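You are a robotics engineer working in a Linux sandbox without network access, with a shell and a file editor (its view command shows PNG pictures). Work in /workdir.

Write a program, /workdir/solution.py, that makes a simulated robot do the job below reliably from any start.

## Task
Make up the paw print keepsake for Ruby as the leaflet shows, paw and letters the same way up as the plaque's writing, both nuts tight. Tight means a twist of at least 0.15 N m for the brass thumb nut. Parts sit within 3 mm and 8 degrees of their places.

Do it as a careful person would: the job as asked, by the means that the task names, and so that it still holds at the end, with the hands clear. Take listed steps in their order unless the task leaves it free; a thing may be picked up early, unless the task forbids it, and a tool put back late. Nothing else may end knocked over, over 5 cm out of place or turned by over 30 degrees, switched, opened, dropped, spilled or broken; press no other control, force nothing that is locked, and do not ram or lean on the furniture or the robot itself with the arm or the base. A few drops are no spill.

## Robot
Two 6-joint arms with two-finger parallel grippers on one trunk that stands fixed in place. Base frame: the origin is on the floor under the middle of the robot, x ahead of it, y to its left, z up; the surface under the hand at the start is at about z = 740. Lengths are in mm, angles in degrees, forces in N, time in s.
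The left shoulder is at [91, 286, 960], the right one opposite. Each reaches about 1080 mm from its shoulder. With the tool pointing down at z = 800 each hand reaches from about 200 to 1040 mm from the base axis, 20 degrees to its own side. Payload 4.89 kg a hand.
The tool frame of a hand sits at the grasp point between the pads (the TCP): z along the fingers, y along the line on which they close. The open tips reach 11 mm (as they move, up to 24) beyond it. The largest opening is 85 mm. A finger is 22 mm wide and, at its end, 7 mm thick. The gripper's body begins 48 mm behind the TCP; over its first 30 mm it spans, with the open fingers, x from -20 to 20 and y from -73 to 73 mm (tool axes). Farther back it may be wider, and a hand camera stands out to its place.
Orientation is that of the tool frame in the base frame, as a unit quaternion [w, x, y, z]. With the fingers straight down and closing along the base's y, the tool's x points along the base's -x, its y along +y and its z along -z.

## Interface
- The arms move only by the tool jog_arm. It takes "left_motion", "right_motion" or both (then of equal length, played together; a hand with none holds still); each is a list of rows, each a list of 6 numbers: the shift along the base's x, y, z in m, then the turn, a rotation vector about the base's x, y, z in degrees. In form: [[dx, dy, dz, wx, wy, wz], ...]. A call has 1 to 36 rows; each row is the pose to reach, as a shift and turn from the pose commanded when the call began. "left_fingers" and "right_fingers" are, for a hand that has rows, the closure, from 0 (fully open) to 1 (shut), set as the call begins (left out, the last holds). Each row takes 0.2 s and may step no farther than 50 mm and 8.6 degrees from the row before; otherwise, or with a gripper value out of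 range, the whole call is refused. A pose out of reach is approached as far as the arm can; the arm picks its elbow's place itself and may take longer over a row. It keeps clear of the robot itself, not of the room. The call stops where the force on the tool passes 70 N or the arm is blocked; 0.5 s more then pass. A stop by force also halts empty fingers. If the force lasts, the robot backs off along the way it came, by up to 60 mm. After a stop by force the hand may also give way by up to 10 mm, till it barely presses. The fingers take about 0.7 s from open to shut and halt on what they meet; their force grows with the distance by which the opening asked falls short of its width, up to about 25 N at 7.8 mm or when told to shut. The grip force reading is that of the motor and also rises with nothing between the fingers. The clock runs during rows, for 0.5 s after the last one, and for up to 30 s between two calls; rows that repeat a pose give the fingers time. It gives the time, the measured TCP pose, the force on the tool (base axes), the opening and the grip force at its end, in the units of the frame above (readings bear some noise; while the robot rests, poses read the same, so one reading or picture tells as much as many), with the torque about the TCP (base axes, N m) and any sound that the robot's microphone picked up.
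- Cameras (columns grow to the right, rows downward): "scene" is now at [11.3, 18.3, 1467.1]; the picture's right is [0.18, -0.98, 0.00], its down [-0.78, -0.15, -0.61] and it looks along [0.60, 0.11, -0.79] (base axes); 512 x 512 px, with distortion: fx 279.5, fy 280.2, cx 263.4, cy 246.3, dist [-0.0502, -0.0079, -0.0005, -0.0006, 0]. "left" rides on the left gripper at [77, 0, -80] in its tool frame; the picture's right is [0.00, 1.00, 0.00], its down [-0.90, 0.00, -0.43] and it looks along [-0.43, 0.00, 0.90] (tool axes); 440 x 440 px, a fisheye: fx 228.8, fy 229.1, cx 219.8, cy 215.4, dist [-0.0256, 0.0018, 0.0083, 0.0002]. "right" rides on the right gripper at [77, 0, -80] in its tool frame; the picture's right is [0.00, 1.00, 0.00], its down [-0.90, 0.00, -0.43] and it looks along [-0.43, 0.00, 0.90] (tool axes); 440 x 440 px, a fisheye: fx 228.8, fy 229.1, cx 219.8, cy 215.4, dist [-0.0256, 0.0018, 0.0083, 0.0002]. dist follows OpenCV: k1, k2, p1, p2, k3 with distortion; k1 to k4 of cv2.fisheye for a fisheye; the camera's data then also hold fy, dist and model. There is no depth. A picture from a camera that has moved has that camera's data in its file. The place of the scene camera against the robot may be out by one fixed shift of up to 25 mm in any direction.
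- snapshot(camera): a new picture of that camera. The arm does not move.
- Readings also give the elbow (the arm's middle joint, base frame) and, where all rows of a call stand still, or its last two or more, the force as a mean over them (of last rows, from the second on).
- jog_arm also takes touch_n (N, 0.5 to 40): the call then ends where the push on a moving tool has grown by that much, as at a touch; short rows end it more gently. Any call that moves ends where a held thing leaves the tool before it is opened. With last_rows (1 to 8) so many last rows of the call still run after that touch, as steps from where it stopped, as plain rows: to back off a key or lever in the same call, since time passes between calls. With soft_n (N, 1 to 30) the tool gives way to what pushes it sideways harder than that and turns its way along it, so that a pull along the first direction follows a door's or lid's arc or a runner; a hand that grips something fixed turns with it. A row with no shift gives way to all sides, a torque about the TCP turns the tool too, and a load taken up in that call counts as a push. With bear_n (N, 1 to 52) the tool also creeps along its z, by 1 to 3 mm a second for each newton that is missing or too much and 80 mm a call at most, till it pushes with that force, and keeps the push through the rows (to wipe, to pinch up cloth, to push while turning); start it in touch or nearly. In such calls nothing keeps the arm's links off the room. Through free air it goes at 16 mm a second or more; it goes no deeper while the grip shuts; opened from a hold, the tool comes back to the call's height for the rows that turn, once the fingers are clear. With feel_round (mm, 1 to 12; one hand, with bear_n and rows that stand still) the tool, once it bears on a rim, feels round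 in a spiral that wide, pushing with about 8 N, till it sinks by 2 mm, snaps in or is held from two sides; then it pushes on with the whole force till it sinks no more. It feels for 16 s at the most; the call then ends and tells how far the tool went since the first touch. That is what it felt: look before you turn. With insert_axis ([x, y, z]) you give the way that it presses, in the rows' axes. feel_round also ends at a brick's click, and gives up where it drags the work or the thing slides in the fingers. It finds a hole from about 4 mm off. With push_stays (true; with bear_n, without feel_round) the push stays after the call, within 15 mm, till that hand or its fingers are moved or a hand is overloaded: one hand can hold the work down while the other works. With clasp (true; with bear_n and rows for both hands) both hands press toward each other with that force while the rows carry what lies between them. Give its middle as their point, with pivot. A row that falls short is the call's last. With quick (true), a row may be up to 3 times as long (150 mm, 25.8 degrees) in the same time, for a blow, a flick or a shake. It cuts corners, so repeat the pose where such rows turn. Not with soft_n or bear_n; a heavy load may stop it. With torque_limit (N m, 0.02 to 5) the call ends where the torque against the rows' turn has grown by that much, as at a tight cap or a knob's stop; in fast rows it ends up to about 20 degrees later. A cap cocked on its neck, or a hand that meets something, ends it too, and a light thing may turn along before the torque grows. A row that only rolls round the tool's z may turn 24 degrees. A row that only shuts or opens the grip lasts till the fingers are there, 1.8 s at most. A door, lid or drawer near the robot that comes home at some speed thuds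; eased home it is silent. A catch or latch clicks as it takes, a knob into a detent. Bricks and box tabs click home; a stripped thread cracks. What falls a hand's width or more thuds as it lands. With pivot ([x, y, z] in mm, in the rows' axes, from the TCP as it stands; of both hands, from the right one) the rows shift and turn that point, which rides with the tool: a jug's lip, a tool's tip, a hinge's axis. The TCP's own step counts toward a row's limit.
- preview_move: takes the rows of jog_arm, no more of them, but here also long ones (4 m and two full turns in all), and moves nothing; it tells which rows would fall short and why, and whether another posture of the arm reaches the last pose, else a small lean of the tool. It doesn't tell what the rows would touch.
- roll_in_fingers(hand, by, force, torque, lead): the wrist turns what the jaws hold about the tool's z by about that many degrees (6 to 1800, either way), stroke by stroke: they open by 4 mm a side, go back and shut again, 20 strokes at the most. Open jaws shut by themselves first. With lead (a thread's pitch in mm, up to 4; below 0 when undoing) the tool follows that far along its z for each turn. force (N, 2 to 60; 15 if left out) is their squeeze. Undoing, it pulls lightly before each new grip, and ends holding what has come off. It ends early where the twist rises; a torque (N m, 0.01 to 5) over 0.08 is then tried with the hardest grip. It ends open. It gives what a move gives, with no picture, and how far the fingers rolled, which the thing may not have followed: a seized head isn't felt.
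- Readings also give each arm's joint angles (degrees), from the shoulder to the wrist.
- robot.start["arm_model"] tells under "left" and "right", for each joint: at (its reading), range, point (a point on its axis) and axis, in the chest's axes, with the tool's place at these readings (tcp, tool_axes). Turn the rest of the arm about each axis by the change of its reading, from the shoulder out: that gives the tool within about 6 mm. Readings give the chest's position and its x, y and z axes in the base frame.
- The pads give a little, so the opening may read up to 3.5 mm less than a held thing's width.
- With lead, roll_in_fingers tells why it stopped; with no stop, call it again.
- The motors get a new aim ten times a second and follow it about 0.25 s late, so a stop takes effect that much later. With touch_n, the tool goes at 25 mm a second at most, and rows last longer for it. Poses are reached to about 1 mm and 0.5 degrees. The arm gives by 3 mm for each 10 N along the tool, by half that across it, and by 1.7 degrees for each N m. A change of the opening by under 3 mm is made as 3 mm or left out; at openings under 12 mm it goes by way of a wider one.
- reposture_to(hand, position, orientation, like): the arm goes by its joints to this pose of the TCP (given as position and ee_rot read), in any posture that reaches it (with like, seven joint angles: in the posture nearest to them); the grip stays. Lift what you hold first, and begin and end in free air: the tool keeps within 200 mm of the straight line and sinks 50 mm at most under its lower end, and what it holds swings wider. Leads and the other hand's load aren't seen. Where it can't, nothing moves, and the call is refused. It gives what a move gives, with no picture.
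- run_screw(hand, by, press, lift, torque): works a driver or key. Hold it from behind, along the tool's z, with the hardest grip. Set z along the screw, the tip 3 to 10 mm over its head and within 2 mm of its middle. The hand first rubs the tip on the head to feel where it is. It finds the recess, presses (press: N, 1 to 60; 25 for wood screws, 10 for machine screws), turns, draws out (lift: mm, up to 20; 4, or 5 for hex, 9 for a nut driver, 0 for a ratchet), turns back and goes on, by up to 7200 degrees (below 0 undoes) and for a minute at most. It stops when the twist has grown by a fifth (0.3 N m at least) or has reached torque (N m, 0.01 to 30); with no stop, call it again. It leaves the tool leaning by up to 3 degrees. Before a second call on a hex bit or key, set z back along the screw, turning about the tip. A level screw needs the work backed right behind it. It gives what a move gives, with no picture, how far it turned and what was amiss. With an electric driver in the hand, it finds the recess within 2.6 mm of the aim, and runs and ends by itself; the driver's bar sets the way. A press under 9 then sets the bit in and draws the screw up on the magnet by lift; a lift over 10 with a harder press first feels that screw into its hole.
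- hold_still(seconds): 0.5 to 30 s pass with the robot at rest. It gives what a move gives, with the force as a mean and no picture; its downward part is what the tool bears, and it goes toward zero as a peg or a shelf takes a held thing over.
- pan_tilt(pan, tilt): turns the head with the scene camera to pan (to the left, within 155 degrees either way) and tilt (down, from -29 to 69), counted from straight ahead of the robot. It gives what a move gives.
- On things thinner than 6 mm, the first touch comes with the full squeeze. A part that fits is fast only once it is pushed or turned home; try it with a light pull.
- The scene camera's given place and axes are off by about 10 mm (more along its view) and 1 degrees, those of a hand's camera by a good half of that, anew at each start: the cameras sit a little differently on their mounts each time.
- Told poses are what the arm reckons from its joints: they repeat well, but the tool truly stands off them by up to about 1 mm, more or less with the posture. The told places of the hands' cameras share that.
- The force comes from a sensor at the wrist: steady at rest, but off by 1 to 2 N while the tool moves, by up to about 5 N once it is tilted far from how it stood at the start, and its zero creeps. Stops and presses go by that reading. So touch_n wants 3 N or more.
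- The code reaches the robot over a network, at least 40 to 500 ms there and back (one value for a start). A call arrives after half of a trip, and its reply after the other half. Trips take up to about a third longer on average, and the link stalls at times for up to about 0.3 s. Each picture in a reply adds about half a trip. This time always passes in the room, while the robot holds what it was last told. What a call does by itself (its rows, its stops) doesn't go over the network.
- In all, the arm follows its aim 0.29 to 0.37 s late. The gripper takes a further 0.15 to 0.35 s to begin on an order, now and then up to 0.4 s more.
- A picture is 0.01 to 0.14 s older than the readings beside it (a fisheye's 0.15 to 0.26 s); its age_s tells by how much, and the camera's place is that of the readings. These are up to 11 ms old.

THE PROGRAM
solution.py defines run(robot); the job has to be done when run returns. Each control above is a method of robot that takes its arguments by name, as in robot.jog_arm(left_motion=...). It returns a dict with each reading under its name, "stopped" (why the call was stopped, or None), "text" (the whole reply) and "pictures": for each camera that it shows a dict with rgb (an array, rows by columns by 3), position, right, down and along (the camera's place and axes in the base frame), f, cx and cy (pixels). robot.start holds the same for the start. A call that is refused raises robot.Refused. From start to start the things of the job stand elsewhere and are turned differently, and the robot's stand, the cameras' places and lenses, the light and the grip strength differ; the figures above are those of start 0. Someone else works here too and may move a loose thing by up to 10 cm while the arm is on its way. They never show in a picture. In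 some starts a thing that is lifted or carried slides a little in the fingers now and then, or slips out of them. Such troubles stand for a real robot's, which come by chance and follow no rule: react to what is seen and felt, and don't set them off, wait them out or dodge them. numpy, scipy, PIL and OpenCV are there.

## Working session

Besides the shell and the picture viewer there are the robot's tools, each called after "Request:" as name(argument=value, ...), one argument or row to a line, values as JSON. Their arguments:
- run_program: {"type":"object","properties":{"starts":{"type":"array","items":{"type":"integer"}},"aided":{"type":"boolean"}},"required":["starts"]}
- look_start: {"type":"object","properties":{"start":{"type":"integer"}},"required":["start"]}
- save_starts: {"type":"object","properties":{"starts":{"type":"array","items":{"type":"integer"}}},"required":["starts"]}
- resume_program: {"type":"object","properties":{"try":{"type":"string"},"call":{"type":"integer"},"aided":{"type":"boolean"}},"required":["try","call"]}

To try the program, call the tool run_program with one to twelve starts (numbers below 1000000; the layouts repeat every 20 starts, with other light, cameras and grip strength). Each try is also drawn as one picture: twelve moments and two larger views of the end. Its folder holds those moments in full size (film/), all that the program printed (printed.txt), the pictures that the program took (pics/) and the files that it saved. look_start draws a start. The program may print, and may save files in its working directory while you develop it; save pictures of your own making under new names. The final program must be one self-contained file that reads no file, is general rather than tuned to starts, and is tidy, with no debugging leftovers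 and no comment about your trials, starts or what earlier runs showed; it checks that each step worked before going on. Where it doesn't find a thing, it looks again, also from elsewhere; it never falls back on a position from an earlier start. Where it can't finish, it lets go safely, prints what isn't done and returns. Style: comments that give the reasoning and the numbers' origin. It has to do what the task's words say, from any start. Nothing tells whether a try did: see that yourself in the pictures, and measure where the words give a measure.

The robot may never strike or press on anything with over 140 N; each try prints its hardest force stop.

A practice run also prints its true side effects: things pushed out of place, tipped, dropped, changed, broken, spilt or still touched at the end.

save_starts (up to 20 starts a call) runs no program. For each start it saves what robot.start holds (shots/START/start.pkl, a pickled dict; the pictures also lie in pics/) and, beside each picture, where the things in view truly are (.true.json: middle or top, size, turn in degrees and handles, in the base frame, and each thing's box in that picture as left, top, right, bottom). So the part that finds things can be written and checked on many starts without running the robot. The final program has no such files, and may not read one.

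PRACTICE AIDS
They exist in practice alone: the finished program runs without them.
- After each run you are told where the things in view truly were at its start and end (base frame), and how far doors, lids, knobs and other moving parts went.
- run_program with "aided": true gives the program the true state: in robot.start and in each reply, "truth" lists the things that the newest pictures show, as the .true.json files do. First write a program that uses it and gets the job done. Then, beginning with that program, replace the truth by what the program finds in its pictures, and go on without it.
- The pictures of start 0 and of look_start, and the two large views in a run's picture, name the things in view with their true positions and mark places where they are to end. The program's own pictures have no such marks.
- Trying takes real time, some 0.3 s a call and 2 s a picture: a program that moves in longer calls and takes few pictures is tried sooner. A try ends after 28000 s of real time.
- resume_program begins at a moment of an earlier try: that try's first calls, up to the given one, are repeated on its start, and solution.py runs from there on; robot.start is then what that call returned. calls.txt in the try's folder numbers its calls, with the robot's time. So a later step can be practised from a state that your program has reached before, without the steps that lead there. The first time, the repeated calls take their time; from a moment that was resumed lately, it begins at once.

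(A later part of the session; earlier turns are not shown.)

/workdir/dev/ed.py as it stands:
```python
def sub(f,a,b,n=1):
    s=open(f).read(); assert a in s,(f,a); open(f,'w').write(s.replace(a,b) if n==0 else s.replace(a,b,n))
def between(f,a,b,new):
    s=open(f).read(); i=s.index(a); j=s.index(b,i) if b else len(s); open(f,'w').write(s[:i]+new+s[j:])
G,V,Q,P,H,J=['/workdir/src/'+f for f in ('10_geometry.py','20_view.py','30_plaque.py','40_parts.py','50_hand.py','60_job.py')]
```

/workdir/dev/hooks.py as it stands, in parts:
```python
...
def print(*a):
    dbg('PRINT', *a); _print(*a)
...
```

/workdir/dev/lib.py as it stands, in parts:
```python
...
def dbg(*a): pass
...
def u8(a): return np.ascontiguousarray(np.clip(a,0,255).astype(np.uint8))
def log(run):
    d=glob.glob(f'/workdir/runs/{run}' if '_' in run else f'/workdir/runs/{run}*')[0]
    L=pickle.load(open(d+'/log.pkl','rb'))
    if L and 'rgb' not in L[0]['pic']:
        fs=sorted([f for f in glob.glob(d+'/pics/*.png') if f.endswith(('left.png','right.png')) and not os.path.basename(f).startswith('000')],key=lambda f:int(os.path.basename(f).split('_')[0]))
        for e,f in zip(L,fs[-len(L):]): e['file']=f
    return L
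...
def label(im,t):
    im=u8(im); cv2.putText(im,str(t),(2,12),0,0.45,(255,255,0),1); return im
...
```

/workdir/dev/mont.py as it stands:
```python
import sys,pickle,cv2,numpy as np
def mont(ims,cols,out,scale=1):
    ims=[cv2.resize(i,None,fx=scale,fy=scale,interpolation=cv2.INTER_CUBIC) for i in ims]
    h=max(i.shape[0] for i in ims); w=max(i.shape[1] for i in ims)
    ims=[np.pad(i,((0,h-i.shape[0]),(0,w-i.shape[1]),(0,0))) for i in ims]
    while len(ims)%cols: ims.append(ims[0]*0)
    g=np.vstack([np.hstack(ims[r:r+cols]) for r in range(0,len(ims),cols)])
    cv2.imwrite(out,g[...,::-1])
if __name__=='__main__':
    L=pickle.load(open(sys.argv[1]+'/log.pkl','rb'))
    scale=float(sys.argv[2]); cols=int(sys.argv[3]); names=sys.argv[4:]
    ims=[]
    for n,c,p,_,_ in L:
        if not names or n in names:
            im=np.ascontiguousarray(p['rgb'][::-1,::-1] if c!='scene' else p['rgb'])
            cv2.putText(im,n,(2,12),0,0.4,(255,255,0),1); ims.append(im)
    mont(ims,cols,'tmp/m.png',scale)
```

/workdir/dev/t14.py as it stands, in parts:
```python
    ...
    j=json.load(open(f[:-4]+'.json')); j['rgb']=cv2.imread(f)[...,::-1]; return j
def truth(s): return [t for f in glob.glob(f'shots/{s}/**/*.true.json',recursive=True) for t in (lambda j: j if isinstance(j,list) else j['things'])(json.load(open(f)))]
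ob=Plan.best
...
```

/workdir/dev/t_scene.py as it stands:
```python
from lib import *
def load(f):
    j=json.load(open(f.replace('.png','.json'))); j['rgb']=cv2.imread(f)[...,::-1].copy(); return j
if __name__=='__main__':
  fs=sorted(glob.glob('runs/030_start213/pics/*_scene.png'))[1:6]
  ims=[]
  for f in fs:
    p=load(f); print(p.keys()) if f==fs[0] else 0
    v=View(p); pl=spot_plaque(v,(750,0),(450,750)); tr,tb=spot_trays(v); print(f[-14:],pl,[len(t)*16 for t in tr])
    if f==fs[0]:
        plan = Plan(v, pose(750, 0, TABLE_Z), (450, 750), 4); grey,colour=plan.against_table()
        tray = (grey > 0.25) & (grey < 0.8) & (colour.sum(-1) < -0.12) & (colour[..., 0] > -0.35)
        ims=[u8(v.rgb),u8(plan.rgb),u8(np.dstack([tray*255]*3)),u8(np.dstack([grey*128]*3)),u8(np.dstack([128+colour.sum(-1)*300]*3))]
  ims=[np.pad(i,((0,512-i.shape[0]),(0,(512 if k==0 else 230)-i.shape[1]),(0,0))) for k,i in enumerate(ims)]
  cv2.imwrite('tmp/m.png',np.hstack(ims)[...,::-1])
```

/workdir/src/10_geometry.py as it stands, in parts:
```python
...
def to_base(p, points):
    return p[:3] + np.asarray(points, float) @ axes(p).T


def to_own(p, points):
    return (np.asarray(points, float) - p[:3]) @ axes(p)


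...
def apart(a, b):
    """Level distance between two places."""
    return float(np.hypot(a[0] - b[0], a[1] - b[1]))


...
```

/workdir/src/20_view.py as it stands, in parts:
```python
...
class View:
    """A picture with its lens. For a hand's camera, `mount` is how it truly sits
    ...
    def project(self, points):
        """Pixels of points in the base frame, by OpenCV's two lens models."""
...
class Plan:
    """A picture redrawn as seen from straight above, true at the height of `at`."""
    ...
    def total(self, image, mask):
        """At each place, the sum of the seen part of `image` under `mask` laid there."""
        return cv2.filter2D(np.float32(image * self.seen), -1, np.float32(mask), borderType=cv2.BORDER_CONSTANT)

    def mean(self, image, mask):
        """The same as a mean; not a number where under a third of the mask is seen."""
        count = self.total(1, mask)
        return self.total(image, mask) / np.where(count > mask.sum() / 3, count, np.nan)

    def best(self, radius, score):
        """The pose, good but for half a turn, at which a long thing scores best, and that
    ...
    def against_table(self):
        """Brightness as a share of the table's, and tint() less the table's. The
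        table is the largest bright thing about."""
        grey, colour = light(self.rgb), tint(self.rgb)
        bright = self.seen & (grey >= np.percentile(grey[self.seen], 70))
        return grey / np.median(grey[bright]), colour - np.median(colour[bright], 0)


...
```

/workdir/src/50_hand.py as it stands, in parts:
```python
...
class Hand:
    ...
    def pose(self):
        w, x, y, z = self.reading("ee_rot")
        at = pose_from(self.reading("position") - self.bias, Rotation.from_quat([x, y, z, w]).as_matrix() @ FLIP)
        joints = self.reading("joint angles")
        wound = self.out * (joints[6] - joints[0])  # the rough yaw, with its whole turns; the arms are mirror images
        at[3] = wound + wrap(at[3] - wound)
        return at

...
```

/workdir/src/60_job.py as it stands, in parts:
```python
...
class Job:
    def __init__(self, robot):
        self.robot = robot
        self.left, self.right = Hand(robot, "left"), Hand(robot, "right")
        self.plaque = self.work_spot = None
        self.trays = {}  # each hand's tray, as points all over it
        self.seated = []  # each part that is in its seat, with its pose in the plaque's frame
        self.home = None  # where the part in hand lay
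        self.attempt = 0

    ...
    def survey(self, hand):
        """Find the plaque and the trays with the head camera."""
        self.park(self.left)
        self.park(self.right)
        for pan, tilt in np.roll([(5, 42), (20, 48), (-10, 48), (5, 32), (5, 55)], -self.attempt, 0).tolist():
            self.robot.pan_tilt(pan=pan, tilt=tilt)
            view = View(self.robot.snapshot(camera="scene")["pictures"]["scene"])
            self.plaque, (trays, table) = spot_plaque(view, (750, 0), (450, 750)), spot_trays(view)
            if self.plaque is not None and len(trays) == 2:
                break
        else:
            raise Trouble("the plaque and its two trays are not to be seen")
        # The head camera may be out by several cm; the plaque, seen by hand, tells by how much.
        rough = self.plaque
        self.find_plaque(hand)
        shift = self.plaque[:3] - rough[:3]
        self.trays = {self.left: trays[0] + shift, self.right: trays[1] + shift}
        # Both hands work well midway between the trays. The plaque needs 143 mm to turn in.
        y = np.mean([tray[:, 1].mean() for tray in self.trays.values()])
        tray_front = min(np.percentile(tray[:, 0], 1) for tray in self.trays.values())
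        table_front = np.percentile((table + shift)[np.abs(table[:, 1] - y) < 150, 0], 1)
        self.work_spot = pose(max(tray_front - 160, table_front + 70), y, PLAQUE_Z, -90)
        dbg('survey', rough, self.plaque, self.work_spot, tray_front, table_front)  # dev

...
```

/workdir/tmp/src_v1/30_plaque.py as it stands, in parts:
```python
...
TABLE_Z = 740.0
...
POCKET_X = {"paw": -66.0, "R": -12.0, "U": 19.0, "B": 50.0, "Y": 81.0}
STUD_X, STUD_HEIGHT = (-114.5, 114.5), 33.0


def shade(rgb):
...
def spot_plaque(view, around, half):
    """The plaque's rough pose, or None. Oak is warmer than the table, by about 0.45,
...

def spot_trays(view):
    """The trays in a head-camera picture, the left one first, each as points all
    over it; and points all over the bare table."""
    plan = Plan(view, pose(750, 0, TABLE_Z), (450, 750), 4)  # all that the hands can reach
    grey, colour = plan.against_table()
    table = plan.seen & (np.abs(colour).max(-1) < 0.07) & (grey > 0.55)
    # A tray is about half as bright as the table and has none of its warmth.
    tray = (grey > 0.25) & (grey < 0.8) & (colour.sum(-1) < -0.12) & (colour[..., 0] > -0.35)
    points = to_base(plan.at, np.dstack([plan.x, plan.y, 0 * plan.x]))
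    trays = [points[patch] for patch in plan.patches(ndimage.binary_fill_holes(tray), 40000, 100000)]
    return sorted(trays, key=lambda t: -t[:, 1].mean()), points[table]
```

View /workdir/tmp/m.png

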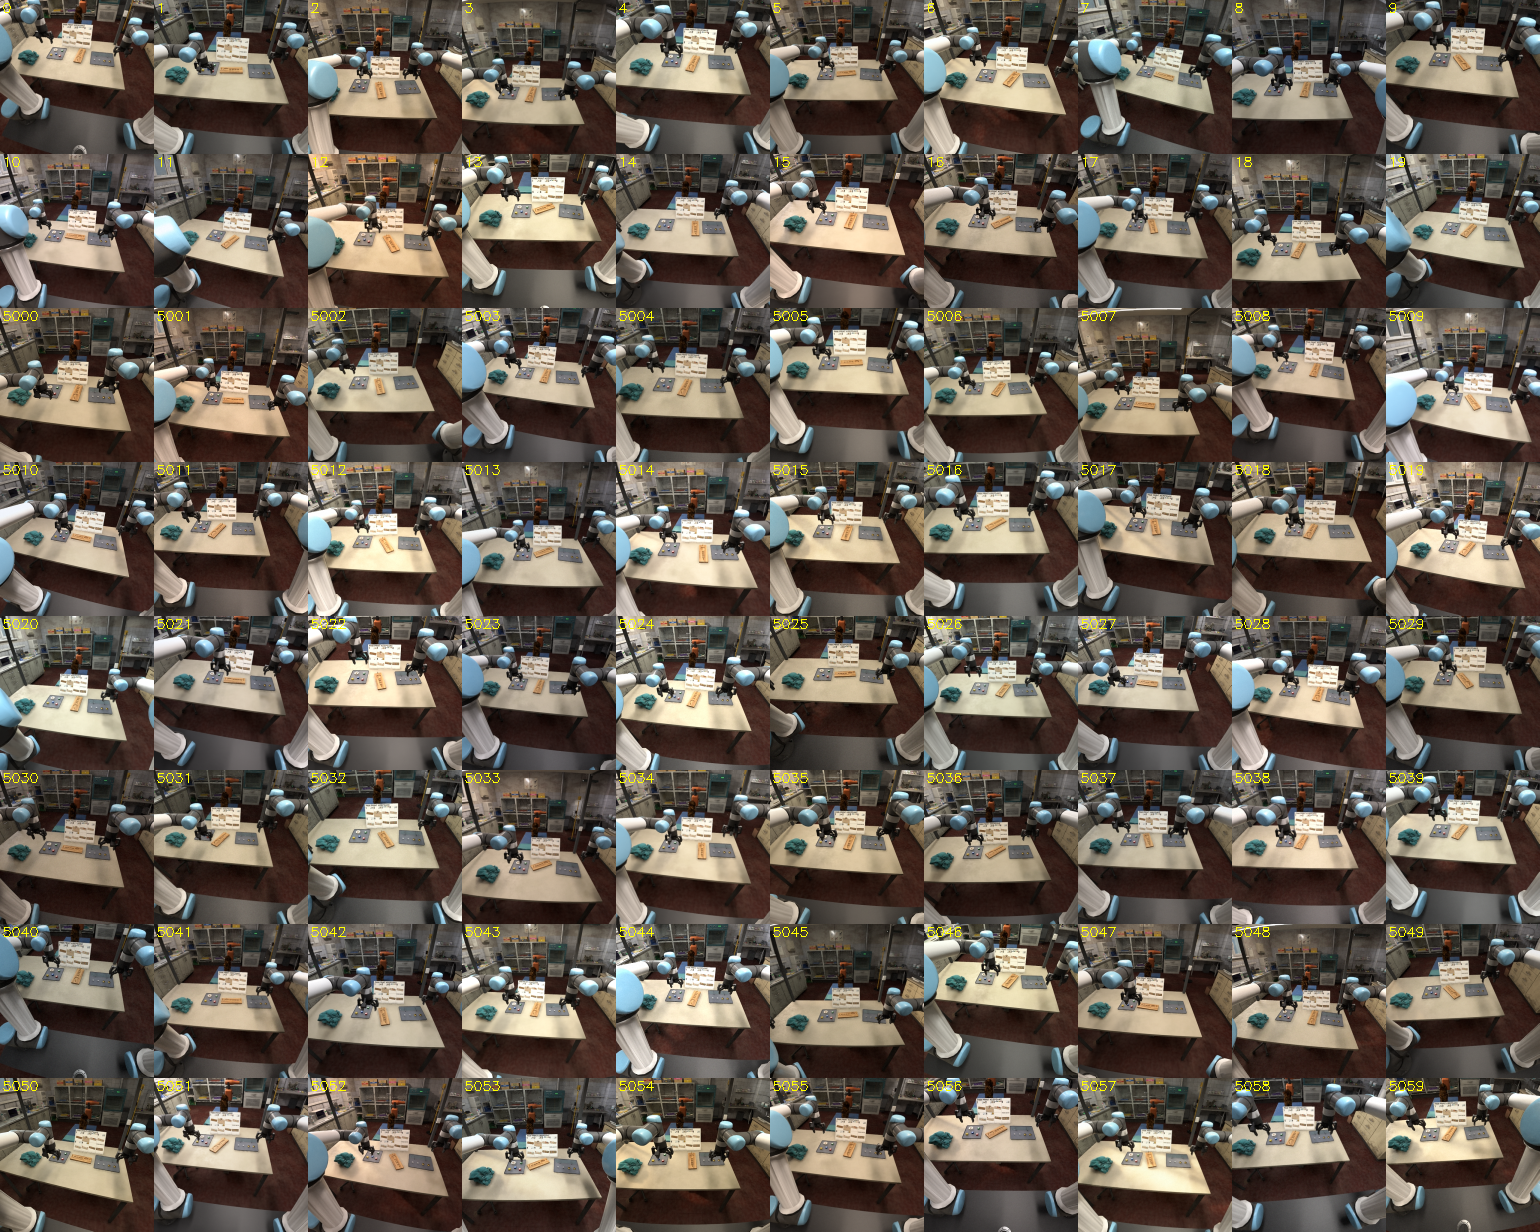

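```bash
cd /workdir; python3 - <<'E'
exec(open('dev/ed.py').read())
between(Q,'def spot_trays(view):',None,'''def spot_trays(view):
    """The corners of the trays that show in a head-camera picture, the left one
    first; and points all over the bare table."""
    plan = Plan(view, pose(750, 0, TABLE_Z), (450, 750), 5)  # all that the hands can reach
    points = to_base(plan.at, np.dstack([plan.x, plan.y, 0 * plan.x]))
    grey, colour = plan.against_table()
    table = plan.seen & (np.abs(colour).max(-1) < 0.07) & (grey > 0.55)
    # A tray is about half as bright as the table, and no warmer.
    dull = (grey > 0.25) & (grey < 0.8) & (colour.sum(-1) < 0.08) & (colour[..., 0] > -0.35)
    trays = []
    for half in TRAY_HALVES:
        def score(along, across):
            beyond = np.maximum(np.abs(along) - half[0], np.abs(across) - half[1])
            return plan.total(dull, beyond < 0) / np.sum(beyond < 0) - plan.mean(dull, (beyond > 8) & (beyond < 30))

        at, step = plan.best(230, score)
        dbg('tray', at, step)  # dev
        if step > 0.4:
            trays.append(to_base(at, [[x * half[0], y * half[1], 0] for x in (-1, 1) for y in (-1, 1)]))
            dull &= np.any(np.abs(to_own(at, points)[..., :2]) > half, -1)
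    return sorted(trays, key=lambda t: -t[:, 1].mean()), points[table]
''')
sub(Q,"STUD_X, STUD_HEIGHT = (-114.5, 114.5), 33.0\n","STUD_X, STUD_HEIGHT = (-114.5, 114.5), 33.0\nTRAY_HALVES = ((145.0, 120.0), (120.0, 110.0))\n")
sub(J,"self.trays = {}  # each hand's tray, as points all over it","self.trays = {}  # the corners of each hand's tray")
sub(J,"min(np.percentile(tray[:, 0], 1) for tray in self.trays.values())","min(tray[:, 0].min() for tray in self.trays.values())")
E
cat > dev/t_scene2.py <<'E'
from lib import *
import lib,time
from t_scene import load
S=[]
lib.dbg=lambda *a:S.append(round(float(a[2]),2))
fs=[d+'/pics/000_scene.png' for d in sorted(glob.glob('shots/*'),key=lambda s:int(s.split('/')[1]))]
fs+=[sorted(glob.glob(d+'/pics/*_scene.png'))[1] for d in sorted(glob.glob('runs/030_*'))]
for f in fs:
    v=View(load(f)); n=int(f.split('/')[1].split('start')[-1])
    th=json.load(open(f'shots/{n%20}/pics/000_scene.true.json' if 'runs' in f else f.replace('.png','.true.json')))['things']
    tt=sorted([t['centre'][:2] for t in th if 'tray' in t['name']],key=lambda c:-c[1])
    pq=[t for t in th if 'plaque' in t['name']]
    S.clear(); t0=time.time()
    tr,tb=spot_trays(v); pl=spot_plaque(v,(750,0),(450,750))
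    e=[round(apart(a.mean(0),b)) for a,b in zip(tr,tt)]
    print(n,S,len(tr),e,None if pl is None or not pq else round(apart(pl,pq[0]['centre'])),end=' | ')
print(time.time()-t0)
E
python3 dev/t_scene2.py
```

```text
0 [0.74, 0.67] 2 [5, 43] 3 | 1 [0.82, 0.48] 2 [640, 246] 11 | 2 [0.78, 0.59] 2 [25, 63] 25 | 3 [0.84, 0.72] 2 [21] 23 | 4 [0.83, 0.8] 2 [555] 54 | 5 [0.83, 0.76] 2 [17, 28] 10 | 6 [0.79, 0.82] 2 [11, 29] 18 | 7 [0.91, 0.85] 2 [19] 36 | 8 [0.75, 0.66] 2 [617] 18 | 9 [0.89, 0.76] 2 [45] 44 | 10 [0.73, 0.85] 2 [15, 9] 14 | 11 [0.83, 0.8] 2 [573] 8 | 12 [0.75, 0.72] 2 [35, 41] 30 | 13 [0.83, 0.83] 2 [16, 40] 12 | 14 [0.8, 0.83] 2 [700] 44 | 15 [0.9, 0.8] 2 [21] 20 | 16 [0.78, 0.68] 2 [7, 11] 18 | 17 [0.82, 0.71] 2 [11, 17] 19 | 18 [0.72, 0.83] 2 [41] 61 | 19 [0.73, 0.67] 2 [588] 15 | 5000 [0.8, 0.6] 2 [54, 55] 57 | 5001 [0.85, 0.78] 2 [38, 32] 41 | 5002 [0.73, 0.56] 2 [34] 32 | 5003 [0.89, 0.83] 2 [45] 46 | 5004 [0.79, 0.87] 2 [49, 57] 58 | 5005 [0.8, 0.8] 2 [11, 29] 14 | 5006 [0.85, 0.74] 2 [22, 40] 12 | 5007 [0.78, 0.85] 2 [25] 32 | 5008 [0.81, 0.85] 2 [8, 11] 16 | 5009 [0.88, 0.8] 2 [36, 20] 41 | 5010 [0.87, 0.77] 2 [597] 6 | 5011 [0.81, 0.79] 2 [8, 10] 10 | 5012 [0.89, 0.8] 2 [40, 59] 31 | 5013 [0.83, 0.71] 2 [7, 17] 6 | 5014 [0.77, 0.81] 2 [27, 21] 26 | 5015 [0.8, 0.58] 2 [36, 51] 21 | 5016 [0.9, 0.82] 2 [28, 21] 33 | 5017 [0.72, 0.52] 2 [7, 72] 29 | 5018 [0.92, 0.67] 2 [] 54 | 5019 [0.77, 0.83] 2 [30, 27] 22 | 5020 [0.81, 0.85] 2 [588] 15 | 5021 [0.77, 0.81] 2 [639] 19 | 5022 [0.76, 0.8] 2 [25, 23] 21 | 5023 [0.71, 0.77] 2 [15, 33] 12 | 5024 [0.74, 0.7] 2 [5, 23] 9 | 5025 [0.78, 0.85] 2 [656] 37 | 5026 [0.77, 0.85] 2 [35, 32] 38 | 5027 [0.85, 0.69] 2 [30, 35] 41 | 5028 [0.83, 0.7] 2 [11] 26 | 5029 [0.82, 0.74] 2 [25] 30 | 5030 [0.81, 0.86] 2 [15] 22 | 5031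 [0.91, 0.38] 1 [] 22 | 5032 [0.84, 0.83] 2 [625] 46 | 5033 [0.74, 0.83] 2 [21, 15] 21 | 5034 [0.77, 0.69] 2 [41, 48] 35 | 5035 [0.77, 0.63] 2 [] 5 | 5036 [0.8, 0.82] 2 [20, 26] 24 | 5037 [0.82, 0.76] 2 [39] 30 | 5038 [0.87, 0.62] 2 [618] 59 | 5039 [0.79, 0.77] 2 [14, 16] 4 | 5040 [0.81, 0.73] 2 [25, 18] 3 | 5041 [0.76, 0.59] 2 [604] 22 | 5042 [0.77, 0.71] 2 [583] 23 | 5043 [0.86, 0.81] 2 [] 30 | 5044 [0.73, 0.55] 2 [51, 10] 43 | 5045 [0.78, 0.78] 2 [581] 36 | 5046 [0.84, 0.75] 2 [600] 18 | 5047 [0.97, 0.66] 2 [] 29 | 5048 [0.76, 0.81] 2 [] 31 | 5049 [0.82, 0.84] 2 [589] 13 | 5050 [0.81, 0.66] 2 [627] 27 | 5051 [0.82, 0.56] 2 [26, 10] 1 | 5052 [0.69, 0.57] 2 [25, 317] 18 | 5053 [0.64, 0.66] 2 [366, 592] 22 | 5054 [0.63, 0.68] 2 [665] 13 | 5055 [0.72, 0.66] 2 [15, 71] 17 | 5056 [0.84, 0.76] 2 [7, 12] 12 | 5057 [0.75, 0.83] 2 [11, 7] 5 | 5058 [0.79, 0.74] 2 [438] 35 | 5059 [0.72, 0.73] 2 [391, 603] 12 | 206 [0.93, 0.86] 2 [22, 21] 30 | 208 [0.85, 0.82] 2 [663] 23 | 209 [0.86, 0.78] 2 [41] 26 | 210 [0.9, 0.85] 2 [45, 35] 31 | 211 [0.92, 0.79] 2 [556] 24 | 212 [0.87, 0.74] 2 [5, 16] 18 | 213 [0.91, 0.67] 2 [21, 5] 27 | 214 [0.95, 0.87] 2 [645] 26 | 215 [0.92, 0.81] 2 [20] 9 | 216 [0.97, 0.84] 2 [41, 35] 49 | 217 [0.82, 0.82] 2 [18, 27] 13 | 218 [0.91, 0.83] 2 [24] 13 | 1.7838549613952637
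```

```bash
cd /workdir; cat > dev/t_scene2.py <<'E'
from lib import *
import lib,time
from t_scene import load
S=[]
lib.dbg=lambda *a:S.append(round(float(a[2]),2))
TT={}
for f in glob.glob('shots/*/pics/*.true.json'):
    n=int(f.split('/')[1])
    for t in json.load(open(f))['things']:
        if 'tray' in t['name']: TT.setdefault(n%20,{})[t['size'][0]]=t['centre']+[t['yaw']]
if len(sys.argv)>1:
    for k in sorted(TT): print(k,TT[k])
fs=[d+'/pics/000_scene.png' for d in sorted(glob.glob('shots/*'),key=lambda s:int(s.split('/')[1]))]
fs+=[sorted(glob.glob(d+'/pics/*_scene.png'))[1] for d in sorted(glob.glob('runs/030_*'))]
ims=[]
for f in fs:
    v=View(load(f)); n=int(f.split('/')[1].split('start')[-1])
    tt=sorted(TT[n%20].values(),key=lambda c:-c[1])
    S.clear()
    tr,tb=spot_trays(v)
    e=[round(apart(a.mean(0),b)) for a,b in zip(tr,tt)]
    if len(tr)<2 or max(e)>70:
        print(n,S,len(tr),e,len(tt)); im=u8(v.rgb)
        for t in tr: cv2.polylines(im,[v.project(t[[0,1,3,2]]).astype(np.int32)],True,(255,0,0))
        ims.append(label(im,n))
mont(ims,4,'tmp/m.png',0.7)
E
python3 dev/t_scene2.py 1
```

```text
0 {220.0: [850.0, 480.0, 746.0, -90.0], 290.0: [839.0, -122.0, 747.0, -89.0]}
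1 {220.0: [850.0, 380.0, 746.0, -90.0], 290.0: [847.0, -244.0, 747.0, -88.0]}
2 {220.0: [850.0, 380.0, 746.0, -90.0], 290.0: [849.0, -223.0, 747.0, -85.0]}
3 {220.0: [900.0, 430.0, 746.0, -90.0], 290.0: [898.0, -143.0, 747.0, -87.0]}
4 {220.0: [850.0, 380.0, 746.0, -90.0], 290.0: [858.0, -203.0, 747.0, -89.0]}
5 {290.0: [894.0, -281.0, 747.0, -98.0], 220.0: [902.0, 331.0, 746.0, -89.0]}
6 {220.0: [900.0, 380.0, 746.0, -90.0], 290.0: [895.0, -225.0, 747.0, -85.0]}
7 {220.0: [904.0, 443.0, 746.0, -90.0], 290.0: [900.0, -167.0, 747.0, -89.0]}
8 {290.0: [889.0, -187.0, 747.0, -97.0], 220.0: [904.0, 446.0, 746.0, -92.0]}
9 {290.0: [857.0, -199.0, 747.0, -89.0], 220.0: [849.0, 381.0, 746.0, -88.0]}
10 {220.0: [850.0, 480.0, 746.0, -90.0], 290.0: [860.0, -122.0, 747.0, -91.0]}
11 {290.0: [887.0, -86.0, 747.0, -89.0], 220.0: [903.0, 477.0, 746.0, -92.0]}
12 {220.0: [850.0, 380.0, 746.0, -90.0], 290.0: [841.0, -239.0, 747.0, -94.0]}
13 {290.0: [846.0, -321.0, 747.0, -99.0], 220.0: [850.0, 280.0, 746.0, -90.0]}
14 {220.0: [852.0, 425.0, 746.0, -88.0], 290.0: [847.0, -225.0, 747.0, -88.0]}
15 {220.0: [850.0, 380.0, 746.0, -90.0], 290.0: [849.0, -211.0, 747.0, -93.0]}
16 {290.0: [841.0, -214.0, 747.0, -90.0], 220.0: [850.0, 380.0, 746.0, -90.0]}
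17 {220.0: [850.0, 380.0, 746.0, -90.0], 290.0: [859.0, -188.0, 747.0, -90.0]}
18 {220.0: [901.0, 321.0, 746.0, -90.0], 290.0: [901.0, -256.0, 747.0, -85.0]}
19 {290.0: [846.0, -213.0, 747.0, -84.0], 220.0: [850.0, 380.0, 746.0, -90.0]}
1 [0.82, 0.48] 2 [640, 246] 2
5017 [0.72, 0.52] 2 [7, 72] 2
5031 [0.91, 0.38] 1 [542] 2
5052 [0.69, 0.57] 2 [25, 317] 2
5053 [0.64, 0.66] 2 [366, 592] 2
5055 [0.72, 0.66] 2 [15, 71] 2
5058 [0.79, 0.74] 2 [438, 28] 2
5059 [0.72, 0.73] 2 [391, 603] 2
```

View /workdir/tmp/m.png

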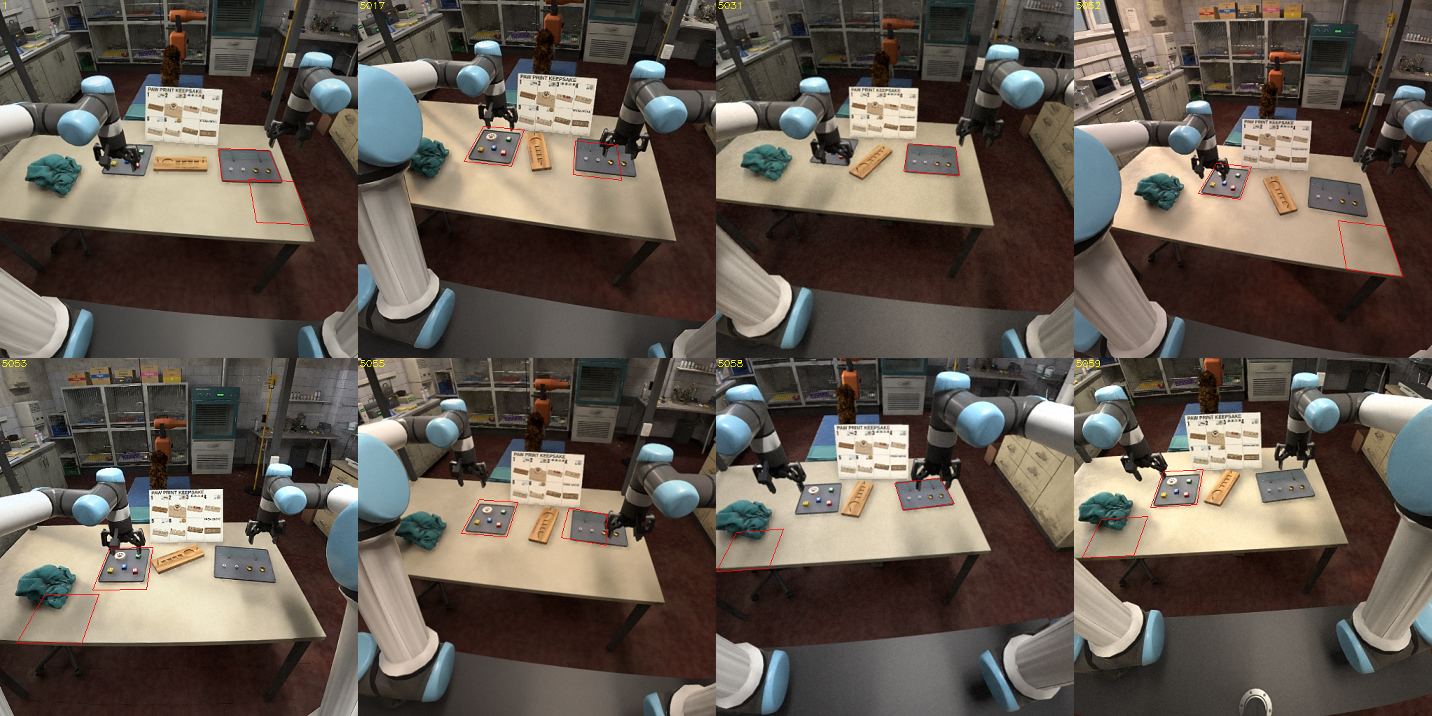

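```bash
cd /workdir; python3 - <<'E'
exec(open('dev/ed.py').read())
between(Q,'    # A tray is about half as bright as the table, and no warmer.','    return sorted(trays','''    # A tray is about half as bright as the table, and less warm. Unlike a shadow, it has
    # sharp edges all round. Floor, cloth and oak are told from it by their colours.
    level = np.clip(np.log(grey) + colour.sum(-1), -1, 0)
    level[(colour.sum(-1) > 0.1) | (colour[..., 0] < -0.35)] = 0
    trays = []
    for half in TRAY_HALVES:
        def score(along, across):
            x, y = np.abs(along) - half[0], np.abs(across) - half[1]
            sides = [(x, (y < -20) & (sign * along > 0)) for sign in (1, -1)]
            sides += [(y, (x < -20) & (sign * across > 0)) for sign in (1, -1)]
            bands = [np.sign(beyond) * (side & (np.abs(beyond) < 25)) for beyond, side in sides]
            return np.min([2 * plan.total(level, band) / np.abs(band).sum() for band in bands], 0)

        at, step = plan.best(200, score)
        dbg('tray', at, step)  # dev
        if step > 0.15:
            trays.append(to_base(at, [[x * half[0], y * half[1], 0] for x in (-1, 1) for y in (-1, 1)]))
            level[np.all(np.abs(to_own(at, points)[..., :2]) < half, -1)] = 0
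''')
sub('dev/t_scene2.py',"    if len(tr)<2 or","    print(*S,end=' | ')\n    if len(tr)<2 or")
E
time python3 dev/t_scene2.py
```

```text
0.46 0.37 | 0.43 0.22 | 0.5 0.36 | 0.36 0.31 | 0.66 0.6 | 0.54 0.48 | 0.43 0.36 | 0.63 0.55 | 0.38 0.38 | 8 [0.38, 0.38] 2 [641, 269] 2
0.57 0.55 | 0.43 0.6 | 0.49 0.35 | 11 [0.49, 0.35] 2 [572, 361] 2
0.43 0.26 | 0.44 0.23 | 0.61 0.33 | 0.48 0.33 | 0.44 0.28 | 16 [0.44, 0.28] 2 [590, 441] 2
0.59 0.25 | 17 [0.59, 0.25] 2 [216, 13] 2
0.34 0.51 | 0.53 0.57 | 0.53 0.26 | 5000 [0.53, 0.26] 2 [646, 290] 2
0.53 0.57 | 0.49 0.31 | 0.53 0.46 | 0.64 0.61 | 0.39 0.37 | 0.46 0.31 | 0.4 0.52 | 0.59 0.53 | 0.65 0.52 | 0.55 0.45 | 0.55 0.35 | 0.4 0.3 | 0.55 0.27 | 5013 [0.55, 0.27] 2 [228, 13] 2
0.32 0.48 | 0.43 0.17 | 0.66 0.58 | 0.45 0.5 | 0.65 0.38 | 5018 [0.65, 0.38] 2 [181, 36] 2
0.41 0.26 | 0.47 0.42 | 0.63 0.25 | 0.44 0.43 | 5022 [0.44, 0.43] 2 [620, 278] 2
0.22 0.29 | 5023 [0.22, 0.29] 2 [257, 588] 2
0.4 0.32 | 0.54 0.39 | 0.53 0.49 | 0.62 0.39 | 0.33 0.3 | 0.49 0.29 | 0.58 0.49 | 0.57 0.41 | 0.6 0.56 | 0.62 0.36 | 0.32 0.24 | 5034 [0.32, 0.24] 2 [260, 39] 2
0.34 0.3 | 5035 [0.34, 0.3] 2 [246, 28] 2
0.63 0.45 | 0.33 0.39 | 5037 [0.33, 0.39] 2 [541, 248] 2
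0.62 0.27 | 5038 [0.62, 0.27] 2 [181, 55] 2
0.41 0.25 | 0.39 0.33 | 5040 [0.39, 0.33] 2 [605, 422] 2
0.56 0.39 | 0.6 0.25 | 5042 [0.6, 0.25] 2 [215, 22] 2
0.52 0.47 | 0.34 0.45 | 0.29 0.23 | 5045 [0.29, 0.23] 2 [36, 442] 2
0.43 0.27 | 5046 [0.43, 0.27] 2 [625, 414] 2
0.61 0.25 | 5047 [0.61, 0.25] 2 [212, 19] 2
0.61 0.57 | 0.51 0.37 | 0.62 0.42 | 0.48 0.19 | 0.42 0.3 | 0.57 0.56 | 0.26 0.25 | 5054 [0.26, 0.25] 2 [650, 335] 2
0.55 0.59 | 0.55 0.33 | 0.55 0.44 | 0.47 0.2 | 5058 [0.47, 0.2] 2 [385, 627] 2
0.48 0.52 | 0.59 0.48 | 0.49 0.34 | 0.37 0.19 | 0.59 0.46 | 0.57 0.41 | 0.53 0.24 | 0.46 0.27 | 0.63 0.46 | 0.52 0.28 | 0.73 0.59 | 0.56 0.56 | 0.49 0.38 | 
real	2m14.134s
user	2m13.886s
sys	0m0.241s
```

View /workdir/tmp/m.png

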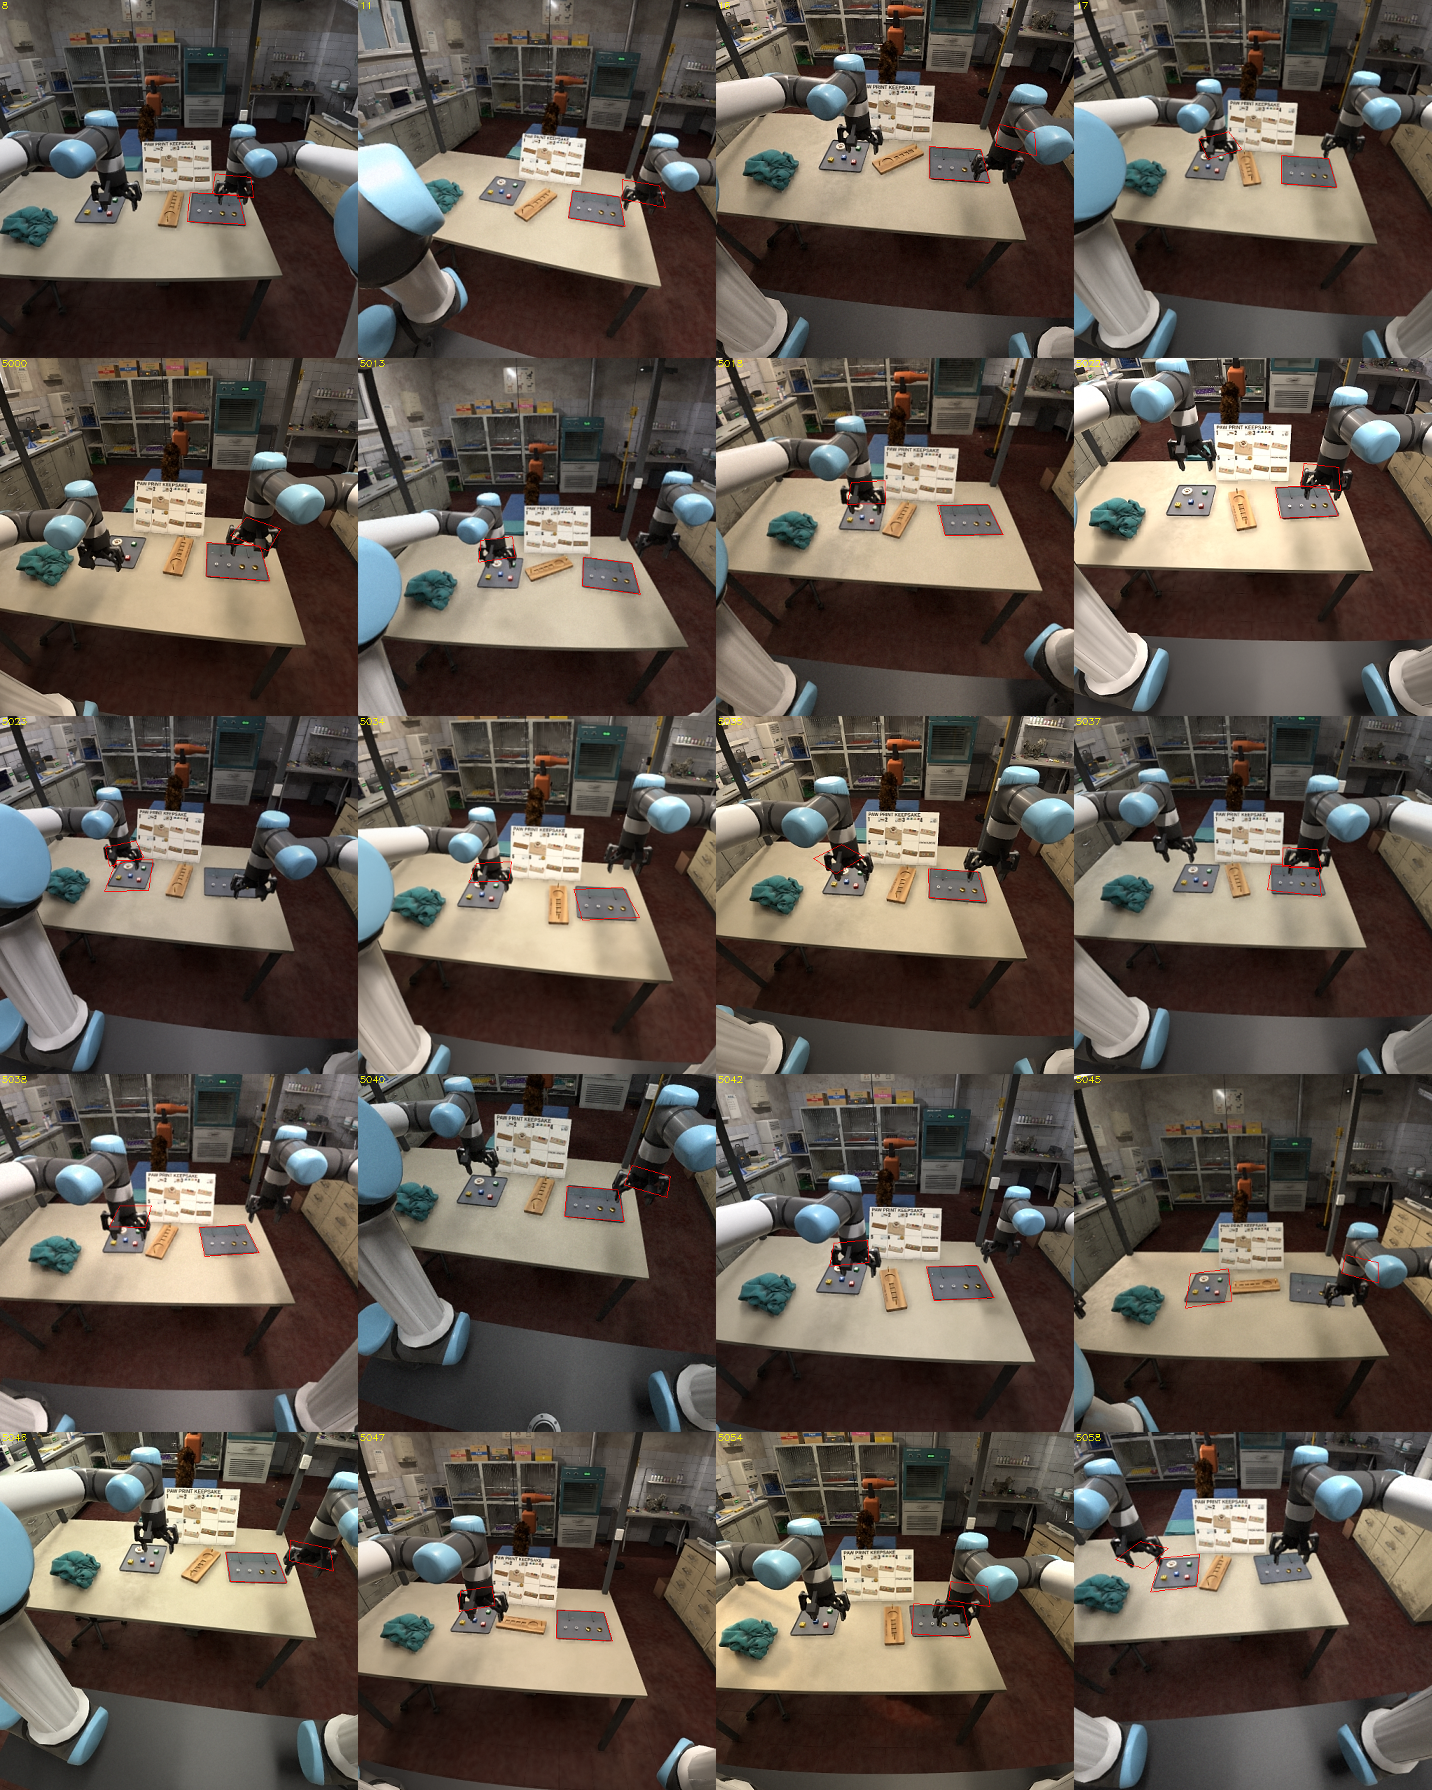

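```bash
cd /workdir; python3 - <<'E'
exec(open('dev/ed.py').read())
sub(Q,"level[(colour.sum(-1) > 0.1) | (colour[..., 0] < -0.35)] = 0","level[(colour.sum(-1) > 0.1) | (colour[..., 0] < -0.35) | (grey < 0.25)] = 0")
sub(Q,"Floor, cloth and oak are told from it by their colours.","Floor, cloth, oak and the grippers differ in colour.")
sub(Q,"(side & (np.abs(beyond) < 25))","(side & (np.abs(np.abs(beyond) - 22) < 10))")
sub(Q,"(y < -20)","(y < -12)");sub(Q,"(x < -20)","(x < -12)")
sub(Q,"plan.best(200, score)","plan.best(210, score)")
E
time python3 dev/t_scene2.py
```

```text
0.67 0.44 | 0.65 0.27 | 0.69 0.52 | 0.6 0.37 | 3 [0.6, 0.37] 2 [560, 397] 2
0.73 0.59 | 0.72 0.49 | 0.64 0.53 | 0.73 0.58 | 0.64 0.41 | 0.7 0.59 | 0.52 0.6 | 0.65 0.54 | 0.61 0.39 | 0.64 0.47 | 0.72 0.55 | 0.64 0.48 | 0.57 0.51 | 16 [0.57, 0.51] 2 [601, 440] 2
0.71 0.3 | 0.49 0.54 | 18 [0.49, 0.54] 2 [48, 71] 2
0.69 0.54 | 0.68 0.31 | 0.58 0.62 | 0.67 0.48 | 0.68 0.52 | 0.64 0.62 | 0.64 0.52 | 0.68 0.35 | 0.47 0.55 | 0.73 0.57 | 0.7 0.53 | 0.68 0.5 | 0.72 0.5 | 0.63 0.45 | 0.72 0.44 | 0.46 0.5 | 0.6 0.34 | 0.74 0.58 | 0.47 0.58 | 0.75 0.4 | 0.59 0.41 | 0.64 0.49 | 0.72 0.44 | 0.63 0.45 | 0.44 0.43 | 0.47 0.32 | 0.61 0.5 | 0.65 0.49 | 0.7 0.41 | 0.56 0.27 | 0.69 0.44 | 0.69 0.58 | 0.72 0.25 | 0.76 0.59 | 0.75 0.46 | 0.63 0.36 | 0.62 0.28 | 0.73 0.47 | 0.65 0.47 | 0.74 0.37 | 5038 [0.74, 0.37] 2 [72, 62] 2
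0.62 0.48 | 0.67 0.44 | 0.69 0.56 | 0.73 0.39 | 0.65 0.55 | 0.62 0.57 | 0.58 0.43 | 0.66 0.38 | 0.72 0.44 | 0.7 0.55 | 0.68 0.54 | 0.7 0.57 | 0.63 0.35 | 0.65 0.31 | 0.67 0.6 | 0.46 0.41 | 0.59 0.57 | 0.69 0.46 | 0.63 0.5 | 0.62 0.39 | 0.65 0.53 | 0.73 0.52 | 0.68 0.52 | 0.68 0.22 | 0.72 0.55 | 0.71 0.52 | 0.72 0.39 | 0.49 0.3 | 0.71 0.51 | 0.68 0.52 | 0.76 0.6 | 0.7 0.64 | 0.69 0.53 | 
real	2m31.397s
user	2m28.273s
sys	0m0.316s
```

View /workdir/tmp/m.png

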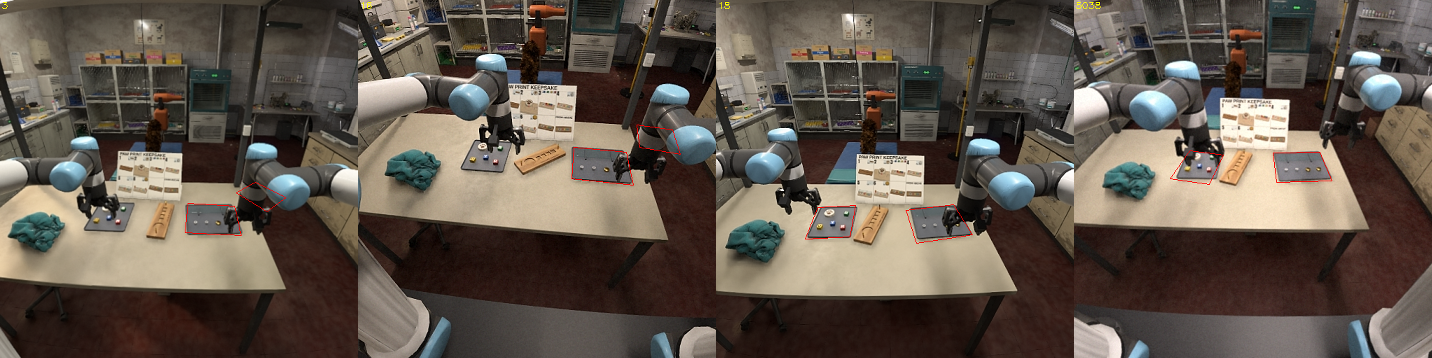

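```bash
cd /workdir; cat > dev/t_scene3.py <<'E'
from lib import *
from t_scene import load
ims=[]
for n in (208,209,213,212):
    v=View(load(sorted(glob.glob(f'runs/030_start{n}/pics/*_scene.png'))[1]))
    plan = Plan(v, pose(750, 0, TABLE_Z), (450, 750), 5); grey,colour=plan.against_table()
    level = np.clip(np.log(grey) + colour.sum(-1), -1, 0)
    level[(colour.sum(-1) > 0.1) | (colour[..., 0] < -0.35) | (grey < 0.25)] = 0
    ims+=[u8(plan.rgb),u8(np.dstack([255+level*255]*3))]
mont([i.transpose(1,0,2)[::-1,::-1] for i in ims],4,'tmp/m.png',1.2)
E
python3 dev/t_scene3.py
```

```text
(no output)
```

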